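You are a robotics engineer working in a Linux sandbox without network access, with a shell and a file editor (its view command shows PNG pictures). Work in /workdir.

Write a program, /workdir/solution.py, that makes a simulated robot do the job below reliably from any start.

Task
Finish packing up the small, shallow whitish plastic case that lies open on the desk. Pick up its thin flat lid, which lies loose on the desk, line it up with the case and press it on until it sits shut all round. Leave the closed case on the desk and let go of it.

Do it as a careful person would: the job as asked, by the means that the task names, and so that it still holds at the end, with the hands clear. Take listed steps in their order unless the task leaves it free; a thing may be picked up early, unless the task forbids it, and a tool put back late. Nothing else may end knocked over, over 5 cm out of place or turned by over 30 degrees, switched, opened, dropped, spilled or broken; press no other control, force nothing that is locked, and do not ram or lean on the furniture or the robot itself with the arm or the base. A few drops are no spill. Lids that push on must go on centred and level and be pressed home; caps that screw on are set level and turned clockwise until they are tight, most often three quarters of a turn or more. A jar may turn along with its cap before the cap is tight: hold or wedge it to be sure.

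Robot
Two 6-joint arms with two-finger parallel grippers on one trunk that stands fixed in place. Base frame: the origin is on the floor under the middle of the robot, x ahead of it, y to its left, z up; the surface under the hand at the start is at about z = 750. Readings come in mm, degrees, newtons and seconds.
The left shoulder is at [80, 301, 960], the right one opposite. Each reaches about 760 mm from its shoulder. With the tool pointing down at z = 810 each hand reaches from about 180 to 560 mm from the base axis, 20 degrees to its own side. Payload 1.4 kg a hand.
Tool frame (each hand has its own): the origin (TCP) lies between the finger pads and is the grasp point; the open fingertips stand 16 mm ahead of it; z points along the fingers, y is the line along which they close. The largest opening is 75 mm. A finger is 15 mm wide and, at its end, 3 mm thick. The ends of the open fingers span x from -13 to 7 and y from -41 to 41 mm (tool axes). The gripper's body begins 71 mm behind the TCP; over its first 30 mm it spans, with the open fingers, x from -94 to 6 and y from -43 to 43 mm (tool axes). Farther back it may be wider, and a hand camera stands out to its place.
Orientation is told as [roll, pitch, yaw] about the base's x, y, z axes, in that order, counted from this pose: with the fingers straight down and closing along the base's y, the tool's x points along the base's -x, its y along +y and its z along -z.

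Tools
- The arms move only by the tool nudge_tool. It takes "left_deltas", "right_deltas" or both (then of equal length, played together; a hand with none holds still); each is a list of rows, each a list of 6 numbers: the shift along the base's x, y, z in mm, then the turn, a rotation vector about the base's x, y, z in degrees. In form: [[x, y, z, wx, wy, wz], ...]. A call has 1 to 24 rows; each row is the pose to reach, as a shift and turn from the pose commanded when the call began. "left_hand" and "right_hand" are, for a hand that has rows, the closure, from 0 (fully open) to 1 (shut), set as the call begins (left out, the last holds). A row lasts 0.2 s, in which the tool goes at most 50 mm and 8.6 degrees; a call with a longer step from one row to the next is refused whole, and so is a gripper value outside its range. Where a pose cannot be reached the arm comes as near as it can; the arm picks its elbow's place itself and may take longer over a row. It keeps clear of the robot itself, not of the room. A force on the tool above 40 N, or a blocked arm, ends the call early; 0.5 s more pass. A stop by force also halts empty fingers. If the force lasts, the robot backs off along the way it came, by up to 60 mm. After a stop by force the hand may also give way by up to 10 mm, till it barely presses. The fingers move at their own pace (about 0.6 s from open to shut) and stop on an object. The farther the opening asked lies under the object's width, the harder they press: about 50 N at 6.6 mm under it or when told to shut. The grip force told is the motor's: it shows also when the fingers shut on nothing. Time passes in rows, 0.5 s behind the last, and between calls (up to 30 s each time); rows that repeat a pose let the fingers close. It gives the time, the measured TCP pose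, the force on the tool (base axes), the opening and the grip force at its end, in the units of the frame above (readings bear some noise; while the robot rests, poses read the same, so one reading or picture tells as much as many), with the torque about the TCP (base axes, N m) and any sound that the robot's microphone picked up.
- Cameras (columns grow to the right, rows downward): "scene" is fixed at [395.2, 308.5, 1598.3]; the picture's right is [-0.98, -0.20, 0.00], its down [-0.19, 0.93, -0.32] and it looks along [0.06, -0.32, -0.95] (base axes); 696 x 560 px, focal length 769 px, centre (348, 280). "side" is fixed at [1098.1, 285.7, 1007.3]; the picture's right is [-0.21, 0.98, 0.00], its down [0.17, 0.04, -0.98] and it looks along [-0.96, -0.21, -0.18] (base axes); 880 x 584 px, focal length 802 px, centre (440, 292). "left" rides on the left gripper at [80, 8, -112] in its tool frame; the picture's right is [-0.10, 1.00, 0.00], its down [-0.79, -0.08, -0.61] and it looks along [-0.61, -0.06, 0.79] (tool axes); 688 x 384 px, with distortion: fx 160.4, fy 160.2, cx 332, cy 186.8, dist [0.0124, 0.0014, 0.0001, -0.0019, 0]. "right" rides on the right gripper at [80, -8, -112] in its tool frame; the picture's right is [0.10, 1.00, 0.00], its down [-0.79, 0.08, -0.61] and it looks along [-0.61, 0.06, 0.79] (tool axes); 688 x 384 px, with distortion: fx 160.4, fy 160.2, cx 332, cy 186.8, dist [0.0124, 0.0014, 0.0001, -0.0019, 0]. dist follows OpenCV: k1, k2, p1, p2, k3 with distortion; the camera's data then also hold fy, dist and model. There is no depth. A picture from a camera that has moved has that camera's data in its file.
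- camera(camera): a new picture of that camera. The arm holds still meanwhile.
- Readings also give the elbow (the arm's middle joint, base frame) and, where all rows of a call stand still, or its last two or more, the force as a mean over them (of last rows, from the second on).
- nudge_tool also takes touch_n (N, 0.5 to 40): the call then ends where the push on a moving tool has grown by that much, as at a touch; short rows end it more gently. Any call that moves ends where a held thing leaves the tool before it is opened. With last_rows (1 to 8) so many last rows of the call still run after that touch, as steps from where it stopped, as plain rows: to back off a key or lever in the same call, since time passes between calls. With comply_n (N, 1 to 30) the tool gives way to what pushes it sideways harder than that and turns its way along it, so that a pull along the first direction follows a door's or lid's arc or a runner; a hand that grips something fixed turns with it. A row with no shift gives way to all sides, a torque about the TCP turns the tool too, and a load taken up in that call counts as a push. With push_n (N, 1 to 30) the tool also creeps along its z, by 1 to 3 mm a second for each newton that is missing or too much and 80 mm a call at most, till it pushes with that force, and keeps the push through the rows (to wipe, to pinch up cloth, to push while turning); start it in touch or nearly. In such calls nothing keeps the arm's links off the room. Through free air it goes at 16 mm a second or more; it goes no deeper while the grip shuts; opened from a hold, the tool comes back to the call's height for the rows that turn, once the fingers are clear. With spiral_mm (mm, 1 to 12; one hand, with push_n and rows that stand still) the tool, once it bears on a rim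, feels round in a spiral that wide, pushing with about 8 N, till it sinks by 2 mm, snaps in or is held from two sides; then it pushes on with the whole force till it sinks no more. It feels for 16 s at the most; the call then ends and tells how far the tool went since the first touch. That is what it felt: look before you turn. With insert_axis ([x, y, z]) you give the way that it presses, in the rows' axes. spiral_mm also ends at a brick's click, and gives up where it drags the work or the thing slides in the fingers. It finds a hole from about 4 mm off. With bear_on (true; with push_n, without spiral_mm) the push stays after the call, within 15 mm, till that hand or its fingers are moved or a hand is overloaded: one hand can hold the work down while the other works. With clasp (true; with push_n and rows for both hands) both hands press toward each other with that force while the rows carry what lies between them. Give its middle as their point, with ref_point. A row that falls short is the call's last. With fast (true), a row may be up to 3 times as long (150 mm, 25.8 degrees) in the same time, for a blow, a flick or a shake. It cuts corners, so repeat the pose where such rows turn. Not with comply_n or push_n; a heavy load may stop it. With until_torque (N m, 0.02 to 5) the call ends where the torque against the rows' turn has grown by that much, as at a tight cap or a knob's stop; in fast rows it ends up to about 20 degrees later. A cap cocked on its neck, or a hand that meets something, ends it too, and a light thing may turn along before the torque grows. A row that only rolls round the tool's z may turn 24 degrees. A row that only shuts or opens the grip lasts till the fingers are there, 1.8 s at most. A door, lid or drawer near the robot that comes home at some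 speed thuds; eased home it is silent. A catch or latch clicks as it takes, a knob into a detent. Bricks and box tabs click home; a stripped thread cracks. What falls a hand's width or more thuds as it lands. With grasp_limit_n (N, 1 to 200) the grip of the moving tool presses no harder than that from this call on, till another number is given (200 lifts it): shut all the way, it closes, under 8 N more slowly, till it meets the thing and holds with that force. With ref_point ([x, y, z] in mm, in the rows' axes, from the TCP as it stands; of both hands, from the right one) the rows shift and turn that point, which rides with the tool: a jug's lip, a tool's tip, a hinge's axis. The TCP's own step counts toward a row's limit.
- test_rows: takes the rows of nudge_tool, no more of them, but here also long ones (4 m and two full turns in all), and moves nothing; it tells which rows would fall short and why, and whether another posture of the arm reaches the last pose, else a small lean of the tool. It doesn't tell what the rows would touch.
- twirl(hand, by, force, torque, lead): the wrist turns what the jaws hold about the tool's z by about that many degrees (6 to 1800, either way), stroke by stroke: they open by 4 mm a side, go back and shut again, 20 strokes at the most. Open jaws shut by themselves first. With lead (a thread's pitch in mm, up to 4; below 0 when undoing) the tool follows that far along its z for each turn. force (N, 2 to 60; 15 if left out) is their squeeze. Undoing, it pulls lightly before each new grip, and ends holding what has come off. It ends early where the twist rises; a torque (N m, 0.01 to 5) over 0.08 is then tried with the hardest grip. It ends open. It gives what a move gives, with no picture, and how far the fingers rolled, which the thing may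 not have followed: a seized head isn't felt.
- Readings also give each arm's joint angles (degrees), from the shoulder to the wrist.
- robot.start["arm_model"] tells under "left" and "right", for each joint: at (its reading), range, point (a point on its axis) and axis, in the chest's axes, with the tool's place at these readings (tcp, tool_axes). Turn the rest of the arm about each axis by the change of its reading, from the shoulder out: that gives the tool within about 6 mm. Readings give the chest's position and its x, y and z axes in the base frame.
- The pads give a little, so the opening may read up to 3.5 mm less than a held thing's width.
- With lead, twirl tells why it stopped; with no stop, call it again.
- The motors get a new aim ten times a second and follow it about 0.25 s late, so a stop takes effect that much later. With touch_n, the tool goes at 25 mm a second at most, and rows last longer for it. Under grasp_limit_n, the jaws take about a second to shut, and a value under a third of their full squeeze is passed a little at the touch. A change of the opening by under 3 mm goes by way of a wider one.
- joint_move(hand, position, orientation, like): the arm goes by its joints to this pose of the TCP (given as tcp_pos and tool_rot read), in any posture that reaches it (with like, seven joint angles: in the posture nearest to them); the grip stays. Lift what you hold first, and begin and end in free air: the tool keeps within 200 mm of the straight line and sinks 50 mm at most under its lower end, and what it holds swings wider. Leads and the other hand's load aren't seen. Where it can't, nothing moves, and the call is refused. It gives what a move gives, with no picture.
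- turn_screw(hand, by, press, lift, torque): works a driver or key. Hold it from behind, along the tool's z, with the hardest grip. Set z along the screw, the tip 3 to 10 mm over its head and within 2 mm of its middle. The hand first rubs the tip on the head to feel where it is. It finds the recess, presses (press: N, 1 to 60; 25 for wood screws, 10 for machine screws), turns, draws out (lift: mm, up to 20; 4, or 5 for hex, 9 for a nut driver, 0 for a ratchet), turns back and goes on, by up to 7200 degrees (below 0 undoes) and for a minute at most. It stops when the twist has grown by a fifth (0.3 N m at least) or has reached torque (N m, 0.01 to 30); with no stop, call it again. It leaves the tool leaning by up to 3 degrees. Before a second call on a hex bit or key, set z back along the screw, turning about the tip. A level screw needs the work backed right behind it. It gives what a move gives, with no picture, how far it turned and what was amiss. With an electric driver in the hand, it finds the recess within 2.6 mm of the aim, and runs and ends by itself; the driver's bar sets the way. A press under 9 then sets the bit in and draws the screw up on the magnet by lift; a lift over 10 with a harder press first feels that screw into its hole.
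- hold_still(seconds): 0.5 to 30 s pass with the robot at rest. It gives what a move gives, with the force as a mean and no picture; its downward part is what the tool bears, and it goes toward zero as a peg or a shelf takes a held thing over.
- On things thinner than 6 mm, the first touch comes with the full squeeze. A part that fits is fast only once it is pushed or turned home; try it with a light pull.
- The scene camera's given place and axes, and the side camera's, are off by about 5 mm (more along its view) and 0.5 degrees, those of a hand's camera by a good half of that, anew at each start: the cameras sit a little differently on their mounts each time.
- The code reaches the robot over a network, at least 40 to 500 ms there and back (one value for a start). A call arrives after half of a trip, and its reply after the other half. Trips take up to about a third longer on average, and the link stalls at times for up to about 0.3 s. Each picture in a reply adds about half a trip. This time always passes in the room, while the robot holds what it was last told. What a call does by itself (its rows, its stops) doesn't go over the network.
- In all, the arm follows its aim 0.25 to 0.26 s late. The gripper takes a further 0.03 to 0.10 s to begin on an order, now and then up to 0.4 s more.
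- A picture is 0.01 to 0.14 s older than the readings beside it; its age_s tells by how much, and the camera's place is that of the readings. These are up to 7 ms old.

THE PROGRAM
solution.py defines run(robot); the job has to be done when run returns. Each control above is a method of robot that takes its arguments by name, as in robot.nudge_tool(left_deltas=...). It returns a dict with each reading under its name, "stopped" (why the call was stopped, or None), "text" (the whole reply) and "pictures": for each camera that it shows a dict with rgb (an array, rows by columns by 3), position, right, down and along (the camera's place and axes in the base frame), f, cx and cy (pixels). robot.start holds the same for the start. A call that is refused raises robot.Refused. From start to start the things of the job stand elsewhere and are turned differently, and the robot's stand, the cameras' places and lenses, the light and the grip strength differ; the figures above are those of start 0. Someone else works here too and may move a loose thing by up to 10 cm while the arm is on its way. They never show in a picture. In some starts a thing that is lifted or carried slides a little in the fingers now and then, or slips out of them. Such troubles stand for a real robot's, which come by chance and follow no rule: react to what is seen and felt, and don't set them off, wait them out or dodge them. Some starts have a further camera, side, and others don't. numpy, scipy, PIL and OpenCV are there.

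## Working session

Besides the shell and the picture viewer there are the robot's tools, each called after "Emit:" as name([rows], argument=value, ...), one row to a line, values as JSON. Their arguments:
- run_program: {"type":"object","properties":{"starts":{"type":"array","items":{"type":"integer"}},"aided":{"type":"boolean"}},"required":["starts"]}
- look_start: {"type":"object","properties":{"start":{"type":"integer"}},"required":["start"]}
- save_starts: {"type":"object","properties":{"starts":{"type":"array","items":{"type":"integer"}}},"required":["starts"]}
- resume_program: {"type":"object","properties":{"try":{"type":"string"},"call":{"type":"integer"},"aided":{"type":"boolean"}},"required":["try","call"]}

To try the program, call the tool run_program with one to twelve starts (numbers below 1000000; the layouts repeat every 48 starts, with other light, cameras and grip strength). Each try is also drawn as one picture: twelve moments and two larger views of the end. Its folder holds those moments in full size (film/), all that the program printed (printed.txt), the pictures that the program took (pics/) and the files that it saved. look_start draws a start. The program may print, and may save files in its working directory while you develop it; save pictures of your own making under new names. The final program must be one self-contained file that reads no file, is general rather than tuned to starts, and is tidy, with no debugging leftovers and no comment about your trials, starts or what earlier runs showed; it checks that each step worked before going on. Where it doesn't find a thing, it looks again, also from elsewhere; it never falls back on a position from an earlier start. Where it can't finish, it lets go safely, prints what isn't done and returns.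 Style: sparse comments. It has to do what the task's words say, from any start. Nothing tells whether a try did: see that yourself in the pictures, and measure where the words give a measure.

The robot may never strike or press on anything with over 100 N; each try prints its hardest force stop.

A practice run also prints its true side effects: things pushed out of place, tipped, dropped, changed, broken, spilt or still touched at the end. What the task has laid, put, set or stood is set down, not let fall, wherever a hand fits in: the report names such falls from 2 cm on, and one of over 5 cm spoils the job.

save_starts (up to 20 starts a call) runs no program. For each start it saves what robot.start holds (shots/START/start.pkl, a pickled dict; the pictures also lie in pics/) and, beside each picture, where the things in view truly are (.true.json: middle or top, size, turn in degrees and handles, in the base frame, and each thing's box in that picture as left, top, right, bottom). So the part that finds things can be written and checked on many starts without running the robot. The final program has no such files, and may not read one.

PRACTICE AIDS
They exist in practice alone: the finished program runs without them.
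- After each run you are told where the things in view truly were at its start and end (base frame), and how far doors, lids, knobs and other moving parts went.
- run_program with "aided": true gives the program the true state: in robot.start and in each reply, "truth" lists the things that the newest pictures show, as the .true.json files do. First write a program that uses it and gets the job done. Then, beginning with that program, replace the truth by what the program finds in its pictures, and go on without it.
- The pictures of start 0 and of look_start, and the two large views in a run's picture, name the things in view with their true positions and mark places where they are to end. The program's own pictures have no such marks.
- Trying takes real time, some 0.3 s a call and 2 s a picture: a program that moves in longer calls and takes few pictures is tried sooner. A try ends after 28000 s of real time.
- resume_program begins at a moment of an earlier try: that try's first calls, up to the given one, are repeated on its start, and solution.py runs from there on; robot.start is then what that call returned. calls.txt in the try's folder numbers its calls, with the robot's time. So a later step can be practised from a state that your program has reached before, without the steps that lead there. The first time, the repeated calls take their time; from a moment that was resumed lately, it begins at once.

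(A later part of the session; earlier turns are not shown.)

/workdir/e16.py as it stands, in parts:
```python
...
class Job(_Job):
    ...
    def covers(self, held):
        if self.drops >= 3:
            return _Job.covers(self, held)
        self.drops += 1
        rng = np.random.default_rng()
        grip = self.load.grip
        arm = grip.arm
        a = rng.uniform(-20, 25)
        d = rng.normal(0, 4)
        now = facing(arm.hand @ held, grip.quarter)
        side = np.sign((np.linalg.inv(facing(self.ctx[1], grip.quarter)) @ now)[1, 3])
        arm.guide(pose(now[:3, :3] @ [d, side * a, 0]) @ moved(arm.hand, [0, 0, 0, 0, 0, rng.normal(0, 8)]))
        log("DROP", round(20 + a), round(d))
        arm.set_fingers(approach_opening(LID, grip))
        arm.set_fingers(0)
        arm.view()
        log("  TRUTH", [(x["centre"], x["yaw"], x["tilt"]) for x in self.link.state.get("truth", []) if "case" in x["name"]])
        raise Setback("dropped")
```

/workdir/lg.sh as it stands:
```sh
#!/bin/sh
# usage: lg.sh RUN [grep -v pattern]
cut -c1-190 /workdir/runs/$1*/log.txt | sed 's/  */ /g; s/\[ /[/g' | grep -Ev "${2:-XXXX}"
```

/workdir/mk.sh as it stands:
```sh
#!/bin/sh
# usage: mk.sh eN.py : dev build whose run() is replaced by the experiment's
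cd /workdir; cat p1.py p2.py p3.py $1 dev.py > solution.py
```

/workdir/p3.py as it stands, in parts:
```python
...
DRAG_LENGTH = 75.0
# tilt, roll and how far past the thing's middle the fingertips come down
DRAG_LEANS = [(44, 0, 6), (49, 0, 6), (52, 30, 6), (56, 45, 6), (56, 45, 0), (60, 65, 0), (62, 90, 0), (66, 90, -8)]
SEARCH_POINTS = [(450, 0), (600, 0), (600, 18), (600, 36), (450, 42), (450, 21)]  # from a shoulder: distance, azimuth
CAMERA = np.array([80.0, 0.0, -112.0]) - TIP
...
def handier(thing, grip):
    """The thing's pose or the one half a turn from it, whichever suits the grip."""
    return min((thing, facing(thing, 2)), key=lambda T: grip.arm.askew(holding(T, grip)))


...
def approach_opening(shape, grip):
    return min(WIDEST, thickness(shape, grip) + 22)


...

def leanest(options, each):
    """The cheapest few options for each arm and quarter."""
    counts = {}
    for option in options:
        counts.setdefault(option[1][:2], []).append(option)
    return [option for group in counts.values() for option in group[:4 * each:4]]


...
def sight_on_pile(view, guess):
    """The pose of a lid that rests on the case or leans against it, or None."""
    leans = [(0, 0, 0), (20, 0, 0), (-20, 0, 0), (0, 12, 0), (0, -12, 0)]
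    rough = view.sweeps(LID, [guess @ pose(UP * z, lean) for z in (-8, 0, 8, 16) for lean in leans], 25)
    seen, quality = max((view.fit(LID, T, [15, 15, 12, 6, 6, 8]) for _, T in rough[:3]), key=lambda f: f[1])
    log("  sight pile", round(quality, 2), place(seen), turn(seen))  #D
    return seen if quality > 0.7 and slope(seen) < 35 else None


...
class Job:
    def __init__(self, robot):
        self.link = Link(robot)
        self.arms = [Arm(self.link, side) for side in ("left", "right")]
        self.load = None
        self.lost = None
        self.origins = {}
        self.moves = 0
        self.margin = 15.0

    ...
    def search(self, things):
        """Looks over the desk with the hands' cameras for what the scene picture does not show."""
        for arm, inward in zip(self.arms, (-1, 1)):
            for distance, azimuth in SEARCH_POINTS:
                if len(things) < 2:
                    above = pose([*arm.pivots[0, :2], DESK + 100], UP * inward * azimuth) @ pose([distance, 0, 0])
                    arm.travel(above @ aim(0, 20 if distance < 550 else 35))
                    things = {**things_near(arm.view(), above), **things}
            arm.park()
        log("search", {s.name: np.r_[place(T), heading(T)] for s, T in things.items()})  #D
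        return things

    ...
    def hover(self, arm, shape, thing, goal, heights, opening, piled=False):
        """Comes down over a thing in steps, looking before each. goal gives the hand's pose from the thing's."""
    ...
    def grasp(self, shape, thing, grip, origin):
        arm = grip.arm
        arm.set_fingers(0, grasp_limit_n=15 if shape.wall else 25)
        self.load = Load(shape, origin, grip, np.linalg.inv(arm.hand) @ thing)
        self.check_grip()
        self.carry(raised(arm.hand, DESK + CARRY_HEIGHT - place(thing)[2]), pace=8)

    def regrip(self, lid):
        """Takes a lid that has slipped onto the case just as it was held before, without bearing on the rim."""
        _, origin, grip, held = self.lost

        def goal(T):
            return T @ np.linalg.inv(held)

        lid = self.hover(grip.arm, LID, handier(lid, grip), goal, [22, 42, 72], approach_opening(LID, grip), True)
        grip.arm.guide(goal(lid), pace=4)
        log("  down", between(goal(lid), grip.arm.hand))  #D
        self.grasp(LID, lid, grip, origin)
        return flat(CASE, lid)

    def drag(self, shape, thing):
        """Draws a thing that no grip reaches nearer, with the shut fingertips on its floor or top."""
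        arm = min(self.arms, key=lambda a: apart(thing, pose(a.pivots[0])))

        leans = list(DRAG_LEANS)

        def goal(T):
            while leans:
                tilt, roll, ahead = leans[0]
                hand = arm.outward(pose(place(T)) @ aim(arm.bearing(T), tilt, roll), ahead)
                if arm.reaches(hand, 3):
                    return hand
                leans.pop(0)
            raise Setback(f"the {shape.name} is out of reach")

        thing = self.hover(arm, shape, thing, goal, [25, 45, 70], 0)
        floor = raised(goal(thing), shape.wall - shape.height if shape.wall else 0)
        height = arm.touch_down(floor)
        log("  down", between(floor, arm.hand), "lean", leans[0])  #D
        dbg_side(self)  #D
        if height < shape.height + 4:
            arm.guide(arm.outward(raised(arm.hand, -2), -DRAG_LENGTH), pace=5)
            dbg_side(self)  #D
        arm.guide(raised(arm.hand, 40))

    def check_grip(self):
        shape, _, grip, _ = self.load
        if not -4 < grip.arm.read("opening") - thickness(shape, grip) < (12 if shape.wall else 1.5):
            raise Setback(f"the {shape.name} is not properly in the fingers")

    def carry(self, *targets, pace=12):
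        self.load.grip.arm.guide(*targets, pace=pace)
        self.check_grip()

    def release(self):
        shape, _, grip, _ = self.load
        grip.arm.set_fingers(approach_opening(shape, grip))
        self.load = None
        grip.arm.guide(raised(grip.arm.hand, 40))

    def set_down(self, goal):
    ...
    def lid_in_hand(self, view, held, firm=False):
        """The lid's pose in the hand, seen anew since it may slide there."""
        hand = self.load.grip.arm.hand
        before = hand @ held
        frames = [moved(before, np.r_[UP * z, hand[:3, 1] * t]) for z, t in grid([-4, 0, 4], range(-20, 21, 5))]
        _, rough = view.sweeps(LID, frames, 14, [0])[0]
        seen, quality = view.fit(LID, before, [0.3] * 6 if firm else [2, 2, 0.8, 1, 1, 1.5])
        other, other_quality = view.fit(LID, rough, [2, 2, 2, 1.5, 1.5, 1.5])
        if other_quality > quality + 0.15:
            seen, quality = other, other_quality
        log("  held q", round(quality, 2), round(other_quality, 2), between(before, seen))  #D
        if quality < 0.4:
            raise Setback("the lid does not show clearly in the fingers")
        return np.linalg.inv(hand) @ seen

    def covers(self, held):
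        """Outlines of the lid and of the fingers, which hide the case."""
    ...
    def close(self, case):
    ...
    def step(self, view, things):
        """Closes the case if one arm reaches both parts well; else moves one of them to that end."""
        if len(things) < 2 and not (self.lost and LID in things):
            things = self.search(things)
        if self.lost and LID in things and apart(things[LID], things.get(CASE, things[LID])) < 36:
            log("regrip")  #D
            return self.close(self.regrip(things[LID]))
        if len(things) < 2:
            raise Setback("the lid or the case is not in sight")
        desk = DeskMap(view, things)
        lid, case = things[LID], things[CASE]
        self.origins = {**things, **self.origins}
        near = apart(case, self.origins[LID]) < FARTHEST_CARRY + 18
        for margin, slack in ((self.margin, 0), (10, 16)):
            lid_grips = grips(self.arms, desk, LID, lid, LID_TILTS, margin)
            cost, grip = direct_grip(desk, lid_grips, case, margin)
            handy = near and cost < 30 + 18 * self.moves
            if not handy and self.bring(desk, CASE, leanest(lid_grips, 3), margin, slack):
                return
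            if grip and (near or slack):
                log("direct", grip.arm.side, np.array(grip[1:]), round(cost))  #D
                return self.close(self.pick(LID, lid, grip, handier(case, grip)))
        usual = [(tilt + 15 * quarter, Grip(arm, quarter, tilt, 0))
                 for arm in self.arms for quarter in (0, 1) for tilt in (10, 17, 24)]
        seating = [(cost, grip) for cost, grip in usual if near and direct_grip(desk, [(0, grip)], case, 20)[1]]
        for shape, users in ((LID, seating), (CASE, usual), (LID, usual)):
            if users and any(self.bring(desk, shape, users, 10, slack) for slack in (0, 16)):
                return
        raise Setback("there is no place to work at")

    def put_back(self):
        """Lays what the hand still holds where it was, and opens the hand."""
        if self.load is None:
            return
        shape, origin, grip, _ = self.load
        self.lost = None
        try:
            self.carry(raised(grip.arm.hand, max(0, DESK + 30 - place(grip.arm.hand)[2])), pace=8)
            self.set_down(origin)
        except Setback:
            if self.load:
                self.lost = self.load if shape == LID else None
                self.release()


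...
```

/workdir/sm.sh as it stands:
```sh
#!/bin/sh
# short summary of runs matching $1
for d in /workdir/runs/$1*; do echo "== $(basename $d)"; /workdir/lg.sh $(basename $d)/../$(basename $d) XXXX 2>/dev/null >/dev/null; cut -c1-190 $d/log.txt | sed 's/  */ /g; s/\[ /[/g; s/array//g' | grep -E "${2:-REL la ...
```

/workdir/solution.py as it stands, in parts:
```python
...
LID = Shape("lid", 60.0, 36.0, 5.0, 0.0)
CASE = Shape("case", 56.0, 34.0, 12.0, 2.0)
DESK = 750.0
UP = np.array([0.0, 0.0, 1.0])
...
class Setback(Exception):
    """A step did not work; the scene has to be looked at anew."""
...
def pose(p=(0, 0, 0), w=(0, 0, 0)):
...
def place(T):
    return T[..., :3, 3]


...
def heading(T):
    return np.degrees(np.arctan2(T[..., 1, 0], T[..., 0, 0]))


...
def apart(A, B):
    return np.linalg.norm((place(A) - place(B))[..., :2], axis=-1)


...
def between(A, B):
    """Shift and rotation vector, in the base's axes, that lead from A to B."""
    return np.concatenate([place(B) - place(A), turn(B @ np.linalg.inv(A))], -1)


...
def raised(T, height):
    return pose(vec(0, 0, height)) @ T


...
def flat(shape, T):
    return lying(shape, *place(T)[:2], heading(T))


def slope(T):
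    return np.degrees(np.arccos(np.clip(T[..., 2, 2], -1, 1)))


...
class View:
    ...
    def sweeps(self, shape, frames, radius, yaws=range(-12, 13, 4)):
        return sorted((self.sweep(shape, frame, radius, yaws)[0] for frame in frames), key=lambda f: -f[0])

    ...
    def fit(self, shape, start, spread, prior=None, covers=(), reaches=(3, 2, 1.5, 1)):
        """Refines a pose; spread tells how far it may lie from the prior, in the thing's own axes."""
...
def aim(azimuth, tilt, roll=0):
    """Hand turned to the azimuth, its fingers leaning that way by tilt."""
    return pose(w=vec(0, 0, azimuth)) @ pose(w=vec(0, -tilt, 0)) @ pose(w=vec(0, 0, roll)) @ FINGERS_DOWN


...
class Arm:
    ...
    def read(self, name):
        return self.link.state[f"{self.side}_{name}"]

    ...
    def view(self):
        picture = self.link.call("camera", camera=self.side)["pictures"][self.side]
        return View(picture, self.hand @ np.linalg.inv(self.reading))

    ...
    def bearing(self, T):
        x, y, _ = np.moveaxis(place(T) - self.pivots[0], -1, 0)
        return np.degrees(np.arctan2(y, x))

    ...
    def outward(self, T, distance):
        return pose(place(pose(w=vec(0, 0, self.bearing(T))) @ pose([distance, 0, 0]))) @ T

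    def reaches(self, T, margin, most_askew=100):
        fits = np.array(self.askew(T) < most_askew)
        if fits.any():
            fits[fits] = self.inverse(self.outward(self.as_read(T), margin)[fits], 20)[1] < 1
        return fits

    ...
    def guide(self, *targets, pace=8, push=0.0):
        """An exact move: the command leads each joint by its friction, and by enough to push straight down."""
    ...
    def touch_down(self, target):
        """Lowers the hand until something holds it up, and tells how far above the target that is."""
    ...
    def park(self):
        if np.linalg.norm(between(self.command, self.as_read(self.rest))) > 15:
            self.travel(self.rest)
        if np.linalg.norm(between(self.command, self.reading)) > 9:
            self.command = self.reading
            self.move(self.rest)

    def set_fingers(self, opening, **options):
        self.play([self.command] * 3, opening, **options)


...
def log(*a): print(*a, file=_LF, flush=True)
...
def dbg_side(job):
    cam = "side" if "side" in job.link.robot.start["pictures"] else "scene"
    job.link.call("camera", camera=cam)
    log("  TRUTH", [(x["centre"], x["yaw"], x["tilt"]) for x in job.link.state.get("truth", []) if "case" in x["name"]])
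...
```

```bash
cd /workdir && ./sm.sh 028_start25 'DROP|TRUTH|regrip|sight pile|down|SETBACK|survey|search|direct|relocate' | head -70; ./sm.sh 028_start28 'DROP|TRUTH|regrip|down|SETBACK|survey|search|direct|relocate' | head -60;  ./sm.sh 028_start21 'DROP|TRUTH|regrip|down|SETBACK|survey|search|direct|relocate' | head -40
```

```text
== 028_start25
survey {'lid': ([473. , -48.3, 755. , 45. ]), 'case': ([513.1, 48.7, 762. , 155. ])}
relocate case left [2. 15. -0.] [390. -30. 762.] -160.68128680308268
SETBACK the case is not where it was
survey {'lid': ([473. , -48.3, 755. , 45. ]), 'case': ([487.7, 108. , 762. , 155. ])}
relocate case left [2. 6. -0.] [390. -30. 762.] -160.68128680308268
 down [-0.2 -0.5 -15.7 -0.2 0. -0. ] tilt 6.0
survey {'lid': ([473. , -48.3, 755. , 45. ]), 'case': ([392.8, -25.7, 762. , 20. ])}
direct right [0. 6. -0.] 9
 down [-0.6 1.7 -8.5 0.2 -0.1 0. ] tilt 7.0
DROP 3 -1
 TRUTH [([395.0, -30.0, 756.0], -154.0, 0), ([395.0, -31.0, 765.0], -153.0, 0)]
SETBACK dropped
survey {'lid': ([397.2, -29.2, 755. , 25. ])}
regrip
 sight pile 1.0 [399.7 -38.1 769.6] [-0.9 -0. 28.6]
 sight pile 1.0 [399.7 -38.8 769.2] [-0.9 0.3 28.3]
 sight pile 1.0 [399.8 -38.3 768.8] [-0.4 -0.3 28.6]
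 down [-0.2 0.2 0.5 -0.2 0. 0.2]
DROP 44 -3
 TRUTH [([394.0, -32.0, 756.0], -154.0, 0), ([413.0, -68.0, 752.0], -147.0, 0)]
SETBACK dropped
survey {'lid': ([412.1, -67.7, 755. , 30. ]), 'case': ([394.5, -30.5, 762. , 25. ])}
direct left [3. 12. -0.] 30
 down [-0.4 1.7 -5.7 0. 0.4 0.1] tilt 12.0
SETBACK the lid is not properly in the fingers
survey {'lid': ([412.3, -66.8, 755. , 35. ]), 'case': ([391. , -27.7, 762. , 25. ])}
direct left [3. 10. -0.] 27
 down [0.8 -0.9 -5.9 -0.2 -0.2 -0.1] tilt 10.0
DROP 30 4
 TRUTH [([391.0, -29.0, 756.0], -154.0, 0), ([431.0, -22.0, 761.0], -142.0, 19)]
SETBACK dropped
survey {}
search {'lid': ([437.8, -44.4, 755. , 48. ])}
regrip
 sight pile 1.0 [432. -30.1 764.8] [-3.3 21.1 33.7]
SETBACK nudge_tool was refused: row 5 steps farther than a row can; nothing moved
survey {}
search {'lid': ([431.8, -37.6, 755. , 48. ])}
regrip
 sight pile 1.0 [431.6 -31.5 763.1] [-3.1 20.8 33.6]
SETBACK nudge_tool was refused: row 5 steps farther than a row can; nothing moved
survey {}
search {'case': ([763.6, -276.8, 762. , 60. ]), 'lid': ([432.6, -39.7, 755. , 48. ])}
SETBACK the case is not where it was
survey {}
search {'lid': ([437.1, -43.7, 755. , 48. ])}
regrip
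 sight pile 1.0 [431.2 -32. 763.4] [-3.5 20.6 33.8]
SETBACK nudge_tool was refused: row 5 steps farther than a row can; nothing moved
survey {}
search {'lid': ([437.1, -43.7, 755. , 48. ])}
regrip
 sight pile 1.0 [431.6 -31.5 763.4] [-2.8 20.4 33.6]
SETBACK nudge_tool was refused: row 5 steps farther than a row can; nothing moved
survey {}
search {}
SETBACK the lid or the case is not in sight
survey {}
search {'lid': ([437.1, -43.7, 755. , 48. ])}
regrip
 sight pile 1.0 [431. -31.1 764.2] [-3.4 21. 33.7]
SETBACK nudge_tool was refused: row 5 steps farther than a row can; nothing moved
survey {}
search {}
SETBACK the lid or the case is not in sight
survey {}
== 028_start28
survey {'lid': ([515.5, -83.6, 755. , 45. ]), 'case': ([553.1, 92.1, 762. , 153. ])}
relocate case left [2. 18. -0.] [435. -45. 762.] -165.76340743303354
 down [1.3 0.1 -12.2 -0.1 -0.2 -0. ] tilt 18.0
survey {'lid': ([515.5, -83.6, 755. , 45. ]), 'case': ([429.6, -40. , 762. , 10. ])}
direct right [0. 10. -0.] 14
 down [0.3 1.1 -7. 0. -0.4 0.1] tilt 10.0
DROP 12 4
 TRUTH [([424.0, -41.0, 756.0], -171.0, 0), ([432.0, -50.0, 765.0], -176.0, 0)]
SETBACK dropped
survey {'lid': ([435.4, -51.2, 755. , 5. ])}
regrip
 down [-0.3 0.7 0. 0.3 -0.2 0.2]
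DROP 20 5
 TRUTH [([424.0, -42.0, 756.0], -171.0, 0), ([433.0, -54.0, 765.0], 178.0, 0)]
SETBACK dropped
survey {'lid': ([437.5, -53.7, 755. , 175. ])}
regrip
 down [-0.1 0.1 -0.8 -0.1 0. 0.1]
SETBACK the lid is not properly in the fingers
survey {'lid': ([439., -76., 755., 0.])}
regrip
 down [0. 0.8 5. -0.1 0.3 0.3]
SETBACK the lid is not properly in the fingers
survey {'lid': ([439.5, -76. , 755. , 5. ])}
regrip
 down [-0.7 0.6 3.3 -0.2 0.6 -0. ]
SETBACK the lid is not properly in the fingers
survey {'lid': ([438., -76., 755., 0.])}
regrip
 down [-1.3 -0.4 4.9 0.1 0.6 -0. ]
SETBACK the lid is not properly in the fingers
survey {'lid': ([438., -76., 755., 0.])}
regrip
 down [-0.3 0.9 3.5 0.1 0.2 0.1]
SETBACK the lid is not properly in the fingers
survey {'lid': ([437.8, -68.1, 755. , 5. ])}
regrip
 down [1.5 -0.5 10. 0.2 -0.2 -0.2]
SETBACK the lid is not properly in the fingers
survey {'lid': ([440.3, -84.9, 755. , 5. ]), 'case': ([431.2, -38.6, 762. , 5. ])}
direct right [1. 6. -0.] 31
 down [0.1 0.7 -7.7 -0.3 -0.1 0.3] tilt 6.0
DROP 29 11
 TRUTH [([425.0, -39.0, 756.0], -176.0, 0), ([400.0, -30.0, 765.0], 178.0, 0)]
SETBACK dropped
survey {'lid': ([404., -31., 755., 0.])}
regrip
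 down [-1.9 -1.3 -0.3 -0.1 0.2 0.1]
survey {'lid': ([426.2, -39. , 755. , 5. ])}
== 028_start21
survey {'lid': ([480.1, 30.9, 755. , 45. ]), 'case': ([612.4, 277.3, 762. , 8. ])}
relocate case left [0. 21. -0.] [495. 120. 762.] -22.509792877667
 down [0.1 0.1 -9.4 -0. 0. -0. ] tilt 21.0
survey {'lid': ([480.1, 30.9, 755. , 45. ]), 'case': ([491.4, 121.8, 762. , 160. ])}
direct left [0. 8. -0.] 26
 down [1.1 -0.8 -2. -0.1 -0.3 -0.2] tilt 8.0
DROP 41 -1
 TRUTH [([485.0, 113.0, 756.0], -19.0, 0), ([475.0, 75.0, 752.0], 157.0, 0)]
SETBACK dropped
survey {'lid': ([481.8, 83.8, 755. , 160. ]), 'case': ([491.4, 121.8, 762. , 160. ])}
relocate case left [1. 6. -0.] [510. 165. 762.] -106.7289180961717
 down [-0.2 0.1 -9.9 -0.2 0.2 -0. ] tilt 6.0
survey {'lid': ([481.8, 83.8, 755. , 160. ]), 'case': ([508.5, 159.1, 762. , 75. ])}
direct left [1. 6. -0.] 47
 down [-0.4 1.7 -1.8 0. 0. 0.1] tilt 6.0
DROP 29 4
 TRUTH [([501.0, 150.0, 756.0], 76.0, 0), ([506.0, 121.0, 765.0], -113.0, 0)]
SETBACK dropped
survey {'lid': ([516.6, 129.6, 755. , 70. ])}
regrip
 down [-0. -1.1 0.6 -0. -0.1 -0.1]
DROP 31 -2
 TRUTH [([500.0, 147.0, 756.0], 75.0, 0), ([489.0, 111.0, 761.0], -104.0, 21)]
SETBACK dropped
survey {'lid': ([495.8, 119.1, 755. , 70. ])}
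regrip
 down [-0.3 -0.4 6.9 0.1 -0. 0.2]
survey {'lid': ([508. , 157.1, 755. , 75. ])}
```

```bash
cd /workdir && ./lg.sh 028_start37 | awk '/DROP 21/{f=1} f{print; n++} n>48{exit}' | cut -c1-150
```

```text
DROP 21 -6
 r t310.6 [501.9 38.5 783.9] lag [-0.2 -0.3 -0.1 -0.1 0.2 0.3] Fz -0.2 op 75.2
 r t315.3 [502.7 39.2 785.8] lag [0.6 0.5 1.8 0.1 0.1 0.1] Fz -0.5 op 0.1
 [pic 41 right t315.3]
 TRUTH [([492.0, 53.0, 756.0], 125.0, 0), ([500.0, 34.0, 765.0], 111.0, 0)]
SETBACK dropped
 r t316.9 [502.6 39.1 785.8] lag [-0.1 -0.2 0.5 -0.1 0.2 0. ] Fz -0.3 op 0.1
 r t318.7 [502.8 39.2 786. ] lag [0.1 -0. 0.7 0. 0.2 0.1] Fz -0.8 op 74.8
 r t320.9 [502. 38.5 822.3] lag [-2.1 -1.9 -12.4 -0.8 1. 0.1] Fz -1.9 op 74.8
 r t322.3 [486.5 25.6 857.9] lag [1.4 0.1 -7.1 -0.1 0.2 0.1] Fz -0.8 op 74.8
 r t326.9 [275.3 -452.5 938.9] lag [2.3 -3.4 -1.1 -0.3 -0.1 -0.2] Fz 0.7 op 74.8
 [pic 42 scene t326.9]
survey {'lid': array([500.1, 30.3, 755. , 110. ])}
regrip
 r t334.4 [483.7 16.6 868.5] lag [-2.3 -2.1 3.6 0. 0.3 0.3] Fz -0.4 op 74.8
 r t335.8 [499.5 29.2 830. ] lag [-2.1 -1.1 3.9 -0. 0.4 0.3] Fz -0.2 op 74.8
 [pic 43 right t335.8]
 sight pile 1.0 [502. 31.5 767.7] [-0.1 -0.7 115. ]
 off [4. 2.5 -63.2 0.4 -0.8 4.7] level 2
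 r t338.3 [503.8 31. 809.3] lag [1.4 1.8 9. 0.4 -0.6 -0.2] Fz 1.8 op 74.8
 [pic 44 right t338.3]
 sight pile 1.0 [503.4 30.5 767.5] [-0.2 -1.4 114.5]
 off [1.2 -0.3 -42.6 0.5 -0.5 -0.5] level 1
 r t340.7 [505.4 29.4 788.7] lag [1. 2.5 8.4 0.4 -0.3 0.6] Fz 2.2 op 74.8
 [pic 45 right t340.7]
 sight pile 0.93 [503.5 30.3 767.3] [-0.6 -1.3 114.6]
 off [-0.4 1.1 -22.3 -0.2 -0.4 0.1] level 0
 r t344.0 [505.6 32.1 768. ] lag [3.6 2.8 9.9 0.9 -0.4 -0.1] Fz 2.4 op 74.8
 down [0.6 1.6 1.6 0.2 -0. -0. ]
 r t348.8 [505. 30.9 764.3] lag [3. 1.6 6.2 0.5 -0.5 -0.1] Fz 0.9 op 0.0
SETBACK the lid is not properly in the fingers
 r t350.2 [502.1 29. 776.3] lag [-4.7 -4.1 -12.2 -1. 1.3 -0. ] Fz -1.4 op 0.0
 r t352.0 [503.7 30.2 781. ] lag [-3. -2.9 -7.5 -0.7 1. -0. ] Fz -1.4 op 74.6
 r t354.2 [502.1 28.5 817.9] lag [-3. -3.2 -11.7 -0.7 1. -0.1] Fz -2.0 op 74.6
 r t355.6 [485.1 15.1 859.6] lag [1.8 0.6 -5.4 0.2 -0.1 0. ] Fz -0.7 op 74.6
 r t360.2 [275.5 -450.4 939.6] lag [2.4 -1.3 -0.4 -0.3 0. -0.2] Fz 0.1 op 74.6
 [pic 46 scene t360.2]
survey {'lid': array([521. , 60.3, 755. , 105. ])}
regrip
 r t367.8 [504.2 50. 870.3] lag [-2.2 2.1 5.3 0.4 0. 0.4] Fz -1.9 op 74.6
SETBACK the right arm does not reach
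 r t372.7 [274.9 -451.9 938.3] lag [1.8 -2.7 -1.7 -0. 0.4 0. ] Fz 0.9 op 74.6
 [pic 47 scene t372.7]
survey {'lid': array([521. , 60.3, 755. , 105. ])}
regrip
 r t380.2 [505.8 47.3 868.1] lag [-0.5 -0.7 3.1 0.2 0.3 0.4] Fz -1.4 op 74.6
SETBACK the right arm does not reach
 r t385.1 [273.5 -451.4 938.3] lag [0.4 -2.3 -1.6 -0.2 0.4 0.1] Fz 1.4 op 74.6
 [pic 48 scene t385.1]
```

```bash
cd /workdir && for s in 27 10 4; do echo "== $s"; ./lg.sh 025_start$s/../025_start$s 2>/dev/null | head -0; grep -B7 -A2 "left the tool" runs/025_start$s/log.txt | sed 's/  */ /g' | cut -c1-150 | head -12; done
```

```text
== 27
 l t22.6 [536.1 257.8 773.3] lag [ 1.9 -2.1 4.7 0.3 -0.6 0.2] Fz 0.2 op 74.8
 [pic 3 left t22.6]
 sight case rough 0.98 q 1.0 [536.4 260.7 761.6] [ -0.4 0.1 109.9]
 off [ 0.3 3. -11.6 -0.4 -0.4 -0.2] level 0
 l t26.0 [536.1 260. 749.8] lag [ 3.1 -1.8 13.2 0.1 -0.6 0. ] Fz 3.5 op 74.7
 down [ -0.3 -0.7 -12.2 -0.2 0.1 -0.1] tilt 6.0
 l t28.6 [534.4 263.4 749.5] lag [ 1.4 1.5 12.9 0.8 -0.4 0.1] Fz 4.0 op 55.8
 !! ['stopped in row 5 (left hand): the held thing left the tool; the commanded pose is now the measured one']
 l t31.1 [534.3 264.4 780.3] lag [-2.7 1. -6.7 0.4 1. 0. ] Fz 1.0 op 37.6
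SETBACK the left arm was stopped: stopped in row 5 (left hand): the held thing left the tool; the commanded pose is now the measured one
 l t32.3 [530.5 263.9 779.2] lag [-3.8 -0.5 -1.2 -0. 0.6 -0.1] Fz -0.3 op 19.6
 l t34.1 [532.9 264.4 780.5] lag [-1.4 0. 0.2 -0. 0.3 -0.1] Fz 0.2 op 74.7
== 10
 [pic 3 left t20.6]
 sight case rough 0.72 q 0.99 [636. -31.8 763. ] [ -0.2 -0.3 143.7]
 off [ -0.4 0.8 -28. -0. -0.3 0.2] level 0
 l t24.5 [632.4 -29.3 752.7] lag [ 4.2 -2.6 18.6 -0.3 -0.7 -0.2] Fz 4.2 op 56.2
 down [ 1.3 -1. -9.3 0.1 -0.1 0.2] tilt 42.0
 l t27.1 [634. -30.8 752.5] lag [ 5.7 -4. 18.4 -0.8 -1.4 -0.2] Fz 3.3 op 33.7
 l t28.7 [632. -28.6 777.1] lag [ -4.5 2.7 -15.4 0.5 1.1 -0.2] Fz -2.7 op 33.7
 !! ['stopped in row 10 (left hand): the held thing left the tool; the commanded pose is now the measured one']
 l t31.3 [ 571.7 -105.3 780. ] lag [35.3 38.2 6.6 -0.8 -0.5 -6.2] Fz 0.9 op 16.9
SETBACK the left arm was stopped: stopped in row 10 (left hand): the held thing left the tool; the commanded pose is now the measured one
 l t32.4 [ 571.9 -103.3 779.4] lag [ 0.2 2. -0.6 0.3 0.2 0.2] Fz -0.5 op 0.1
 l t34.0 [ 572.7 -104. 781.8] lag [1. 1.3 1.8 0.1 0.1 0.2] Fz 0.2 op 55.5
== 4
 [pic 7 right t62.7]
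 sight lid rough 1.0 q 1.0 [438.6 -88. 754.8] [ 0.5 -0.1 43.8]
 off [ -0.2 0.3 -14.3 0.5 0. -0.1] level 0
 r t65.8 [439.5 -88.5 747.7] lag [ 3.8 1.7 10.5 0.1 -1. 0.2] Fz 3.7 op 57.9
 down [ 0.8 -0.3 -7.3 -0. -0.2 -0.2] tilt 6.0
 r t68.3 [440.4 -87.5 747.6] lag [ 4.7 2.7 10.4 0.2 -1.2 0.2] Fz 3.5 op 35.0
 r t70.3 [438.3 -88.9 783. ] lag [-4.6 -2.4 -8.5 -0.8 1.1 0.2] Fz -2.6 op 35.0
 !! ['stopped in row 6 (right hand): the held thing left the tool; the commanded pose is now the measured one']
 r t72.2 [403.8 -51. 783.5] lag [ 50.5 -64.6 1.9 -0. -0.1 -22.7] Fz 0.2 op 19.8
SETBACK the right arm was stopped: stopped in row 6 (right hand): the held thing left the tool; the commanded pose is now the measured one
 r t73.4 [405.9 -51.3 785.3] lag [ 2.1 -0.3 1.8 0.2 -0.1 -0.2] Fz -0.2 op 0.2
 r t75.3 [405.8 -51.2 785.2] lag [ 2. -0.2 1.7 0.2 -0.1 -0.2] Fz 0.2 op 57.6
```

```bash
cd /workdir && ./lg.sh 028_start28 | grep -A3 -E " down |held q" | grep -E "down|op |SETB|held q" | cut -c1-130 | head -60
```

```text
 down [1.3 0.1 -12.2 -0.1 -0.2 -0. ] tilt 18.0
 l t26.2 [547.5 80.1 749.4] lag [3.8 -3.1 13.5 -0.6 -1. 0.2] Fz 3.9 op 33.9
 l t27.9 [546.5 81.5 775.8] lag [-4. 1.3 -11.8 0.4 1.3 0.2] Fz -2.8 op 33.9
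 l t31.9 [425.7 -55.6 780.2] lag [-0.7 0.2 5.1 -0.3 -0.1 -0.4] Fz 0.6 op 33.9
 down [0.3 1.1 -7. 0. -0.4 0.1] tilt 10.0
 r t61.8 [513.4 -96.6 748. ] lag [2.9 3.4 11.7 0.1 -1.2 -0. ] Fz 3.3 op 34.9
 r t63.6 [512.9 -97.1 783.4] lag [-3.1 -0.5 -9.4 -0.6 1.2 -0.2] Fz -2.5 op 34.9
 r t66.0 [437.1 -111.5 783.2] lag [0.7 -0.9 1.1 0.1 -0.2 0.2] Fz 0.5 op 34.9
 held q 1.0 1.0 [-0.1 -6.1 0.1 0.2 -1.3 -1.3]
 r t69.5 [430.5 -64.3 777.1] lag [0.8 -2. 3.4 0.5 -0.4 0.3] Fz -0.1 op 34.9
 held q 1.0 0.97 [0.2 0.2 0. -0. 0.2 0.1]
 r t71.1 [431.5 -58.2 775.9] lag [0.3 -2. 3. 0.4 -0.3 0.3] Fz 0.7 op 34.9
 r t72.5 [431.2 -58.2 776.4] lag [-0. -2. 3.5 0.3 -0.2 -0.1] Fz 0.0 op 58.3
 down [-0.3 0.7 0. 0.3 -0.2 0.2]
 r t103.1 [431. -64.2 757.6] lag [1.4 2.7 3.8 0.3 -0.7 0.5] Fz 1.3 op 35.1
 r t104.8 [429.6 -65.1 780.6] lag [-4.5 -1.5 -8.3 -0.5 1. 0.3] Fz -1.7 op 35.1
 r t107.0 [431.8 -123.7 782.4] lag [0.1 -2. 3.2 0. -0.3 0.2] Fz 1.3 op 35.1
 held q 0.97 0.97 [0.2 -5.3 -0.2 -1. -1.4 -0.7]
 r t109.0 [430.8 -124.3 781.4] lag [-0.6 -2.4 -1.5 -0.2 0.2 0.1] Fz -0.3 op 35.1
 r t110.5 [427.2 -105.4 782.5] lag [0.6 -1.8 2.9 0.1 -0.4 -0.1] Fz 0.1 op 35.1
 held q 1.0 1.0 [0.2 0.4 -0.2 -0.2 -0.1 -0.1]
 r t113.8 [427.6 -64.5 776. ] lag [0.8 -0.2 4.5 0.5 -0.4 -0.2] Fz 0.4 op 35.1
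 held q 1.0 1.0 [0.1 0.1 0.1 0.1 0.1 0. ]
 r t115.4 [431.1 -63.6 776. ] lag [-0.9 3. 4.1 0.4 -0.2 0.8] Fz 1.8 op 35.1
 r t116.8 [432. -63.8 774.7] lag [0.1 2.8 2.9 0.3 -0.4 0.6] Fz 0.9 op 58.3
 down [-0.1 0.1 -0.8 -0.1 0. 0.1]
 r t148.9 [435.1 -72.7 761.7] lag [6.1 -4.1 13.7 -0.4 -1.2 0.7] Fz 6.1 op 10.8
SETBACK the lid is not properly in the fingers
 r t150.9 [433.3 -72.5 777.5] lag [-2.8 -3.6 -9.5 -0.9 0.9 0.1] Fz -2.6 op 3.6
 down [0. 0.8 5. -0.1 0.3 0.3]
 r t177.3 [434.9 -91. 750.5] lag [3.9 0.1 7. 0.4 -0.8 0.2] Fz 1.4 op 0.2
SETBACK the lid is not properly in the fingers
 r t179.0 [434.4 -90.7 778.3] lag [-2.8 -1.9 -8.2 -0.3 1. 0.1] Fz -2.6 op 0.2
 down [-0.7 0.6 3.3 -0.2 0.6 -0. ]
 r t205.1 [435.2 -90.6 750.8] lag [4.5 0.9 6.2 0.4 -0.8 0.2] Fz 1.7 op 0.2
SETBACK the lid is not properly in the fingers
 r t206.6 [435.4 -90.4 779.3] lag [-2.3 -1.6 -7.3 -0.3 1. 0.1] Fz -3.2 op 0.2
 down [-1.3 -0.4 4.9 0.1 0.6 -0. ]
 r t233.1 [435.6 -91.1 751. ] lag [3.6 1.3 6.4 0.7 -0.9 0.1] Fz 3.0 op 0.1
SETBACK the lid is not properly in the fingers
 r t234.7 [435.2 -90.8 778.6] lag [-3. -1.1 -7.7 -0.2 1.3 0.2] Fz -2.9 op 0.1
 down [-0.3 0.9 3.5 0.1 0.2 0.1]
 r t261.3 [435.7 -91.7 750.9] lag [4.3 0.1 5.9 0.2 -0.7 0.1] Fz 1.4 op 0.0
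SETBACK the lid is not properly in the fingers
 r t262.9 [437.3 -91.4 778.4] lag [-0.7 -2. -8.2 -0.4 1.1 0.1] Fz -1.8 op 0.0
 down [1.5 -0.5 10. 0.2 -0.2 -0.2]
 r t288.6 [437.6 -85.6 749.9] lag [4.5 3. 9. 0.8 -0.9 -0.2] Fz 2.4 op 0.0
SETBACK the lid is not properly in the fingers
 r t290.2 [437.2 -86.2 779.7] lag [-3.1 -1.5 -7.1 -0.3 1.2 -0.1] Fz -2.2 op 0.0
 down [0.1 0.7 -7.7 -0.3 -0.1 0.3] tilt 6.0
 r t317.0 [440. -95.9 747.3] lag [2.8 2.8 10.1 -0. -0.8 0.2] Fz 4.5 op 59.0
 r t318.9 [437.7 -97.4 783.1] lag [-5. -2.5 -7.9 -0.9 1. 0.1] Fz -1.9 op 59.0
 r t322.1 [333.7 -58.6 785.5] lag [-2.6 1.2 3.4 0.3 -0.3 0.3] Fz 0.2 op 59.0
 held q 0.69 0.69 [6.7 1. -1. 1.6 1.6 -0.1]
 r t326.3 [409.7 -54.1 779.1] lag [-2.1 2. 4.7 0.6 -0.1 0.2] Fz 0.9 op 59.0
 held q 0.81 0.84 [0.1 -0.1 -0. -0.3 -0.2 0.2]
 r t328.0 [400.5 -41.9 779.9] lag [0.8 -0.9 5.2 0.2 -0.2 0.2] Fz 0.3 op 59.0
 r t329.4 [400.9 -41.6 779.7] lag [1.2 -0.6 5. 0.2 -0.2 0.2] Fz 1.4 op 74.8
 down [-1.9 -1.3 -0.3 -0.1 0.2 0.1]
 r t362.2 [408. -43.7 758. ] lag [3.1 1.8 6.6 0.2 -0.9 0.4] Fz 2.5 op 59.1
```

```bash
cd /workdir && cp p3.py bak/p3_ctx2.py && python3 - <<'EOF'
s=open('p3.py').read()

s=s.replace('''DRAG_LEANS = [(44, 0, 6), (49, 0, 6), (52, 30, 6), (56, 45, 6), (56, 45, 0), (60, 65, 0), (62, 90, 0), (66, 90, -8)]
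''','''DRAG_LEANS = [(12, 0, 0), (28, 0, 3), (44, 0, 6), (49, 0, 6), (52, 30, 6), (56, 45, 6), (56, 45, 0), (60, 65, 0),
              (62, 90, 0), (66, 90, -8)]
''')

s=s.replace('''def leanest(options, each):''','''def poker(arm):
    """A function that gives the hand's pose for setting the shut fingertips on a thing. Its lean only ever grows."""
    leans = list(DRAG_LEANS)

    def poke(thing):
        while leans:
            tilt, roll, ahead = leans[0]
            hand = arm.outward(pose(place(thing)) @ aim(arm.bearing(thing), tilt, roll), ahead)
            if arm.reaches(hand, 3 if tilt > 40 else 35):
                return hand
            leans.pop(0)
        raise Setback("the part is out of reach")

    return poke


def downhill(T, distance):
    way = T[:3, 2] * [1, 1, 0]
    return pose(distance * way / np.linalg.norm(way))


def leanest(options, each):''')

s=s.replace('''rough = view.sweeps(LID, [guess @ pose(UP * z, lean) for z in (-8, 0, 8, 16) for lean in leans], 25)
    seen, quality = max((view.fit(LID, T, [15, 15, 12, 6, 6, 8]) for _, T in rough[:3]), key=lambda f: f[1])''',
'''frames = [flat(LID, guess) @ pose(UP * z, lean) for z in (0, 7, 14) for lean in leans]
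    rough = [guess] + [T for _, T in view.sweeps(LID, frames, 35, range(-20, 21, 5))[:3]]
    seen, quality = max((view.fit(LID, T, [15, 15, 12, 6, 6, 8]) for T in rough), key=lambda f: f[1])''')
s=s.replace("return seen if quality > 0.7 and slope(seen) < 35 else None","return seen if quality > 0.7 and slope(seen) < 45 else None")

s=s.replace('''        self.lost = None
        self.origins = {}''','''        self.last_lid = None
        self.origins = {}''')

a=s.index('    def regrip(self, lid):'); b=s.index('    def check_grip(self):')
s=s[:a]+'''    def drag(self, shape, thing):
        """Draws a thing that no grip reaches nearer, with the shut fingertips on its floor or top."""
        arm = min(self.arms, key=lambda a: apart(thing, pose(a.pivots[0])))
        poke = poker(arm)
        thing = self.hover(arm, shape, thing, poke, [25, 45, 70], 0)
        floor = raised(poke(thing), shape.wall - shape.height if shape.wall else 0)
        height = arm.touch_down(floor)
        log("  down", between(floor, arm.hand))  #D
        dbg_side(self)  #D
        if height < shape.height + 4:
            arm.guide(arm.outward(raised(arm.hand, -2), -DRAG_LENGTH), pace=5)
            dbg_side(self)  #D
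        arm.guide(raised(arm.hand, 40))

    def untangle(self, things):
        """Takes a lid off the case's rim, or draws one off that leans on it. Tells whether the lid lay so."""
        (_, origin, grip, held), lid = self.last_lid
        arm, poke = grip.arm, poker(grip.arm)

        def takeable(T):
            return slope(T) < 10 and arm.reaches(flat(LID, T) @ np.linalg.inv(held), 5)

        def goal(T):
            if takeable(T):
                return pose(place(T), UP * heading(T)) @ np.linalg.inv(held)
            return poke(T @ downhill(T, 0) if slope(T) < 10 else downhill(T, 7) @ T)

        try:
            lid = self.hover(arm, LID, handier(things.get(LID, lid), grip), goal, [24, 42, 72],
                             approach_opening(LID, grip), piled=True)
        except Setback:
            lid = None
        if lid is None or slope(lid) < 10 and place(lid)[2] < DESK + CASE.height - 1:
            arm.park()
            return False
        if takeable(lid):
            arm.guide(goal(lid), pace=4)
            log("  down", between(goal(lid), arm.hand))  #D
            self.grasp(LID, lid, grip, origin)
            self.close(flat(CASE, lid))
        else:
            arm.set_fingers(0)
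            arm.touch_down(goal(lid))
            log("  down poke", between(goal(lid), arm.hand))  #D
            dbg_side(self)  #D
            arm.guide(raised(downhill(lid, 30) @ arm.hand if slope(lid) > 10 else arm.outward(arm.hand, -50), -5), pace=5)
            dbg_side(self)  #D
            arm.guide(raised(arm.hand, 40))
        return True

'''+s[b:]
s=s.replace("poke(T @ downhill(T, 0) if slope(T) < 10 else downhill(T, 7) @ T)","poke(T if slope(T) < 10 else downhill(T, 7) @ T)")

s=s.replace('''        shape, _, grip, _ = self.load
        grip.arm.set_fingers(approach_opening(shape, grip))
        self.load = None
''','''        shape, _, grip, held = self.load
        if shape == LID:
            self.last_lid = self.load, flat(LID, grip.arm.hand @ held)
        grip.arm.set_fingers(approach_opening(shape, grip))
        self.load = None
''')
s=s.replace('''        return np.linalg.inv(hand) @ seen

    def covers''','''        held = np.linalg.inv(hand) @ seen
        self.load.held[1, 3] = held[1, 3]  # the true middle between the fingers
        return held

    def covers''')
s=s.replace('''        if len(things) < 2 and not (self.lost and LID in things):
            things = self.search(things)
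        if self.lost and LID in things and apart(things[LID], things.get(CASE, things[LID])) < 36:
            log("regrip")  #D
            return self.close(self.regrip(things[LID]))
        if len(things) < 2:
''','''        if self.last_lid and (len(things) < 2 or apart(*things.values()) < 50) and self.untangle(things):
            return
        things = self.search(things)
        if len(things) < 2:
''')
s=s.replace('''        self.lost = None
        try:''','''        try:''')
s=s.replace('''                self.lost = self.load if shape == LID else None
''','')
s=s.replace('''        shape, origin, grip, _ = self.load
        try:''','''        _, origin, grip, _ = self.load
        try:''')
s=s.replace('''        log("search", {s.name''','''        if len(things) < 2: log("search", {s.name''')
open('p3.py','w').write(s)
EOF
sed -i 's/self.drops >= 3/self.drops >= 2/' e16.py; ./mk.sh e16.py; python3 -c "import ast;ast.parse(open('solution.py').read())"; grep -n "lost" p3.py
```

```text
(no output)
```

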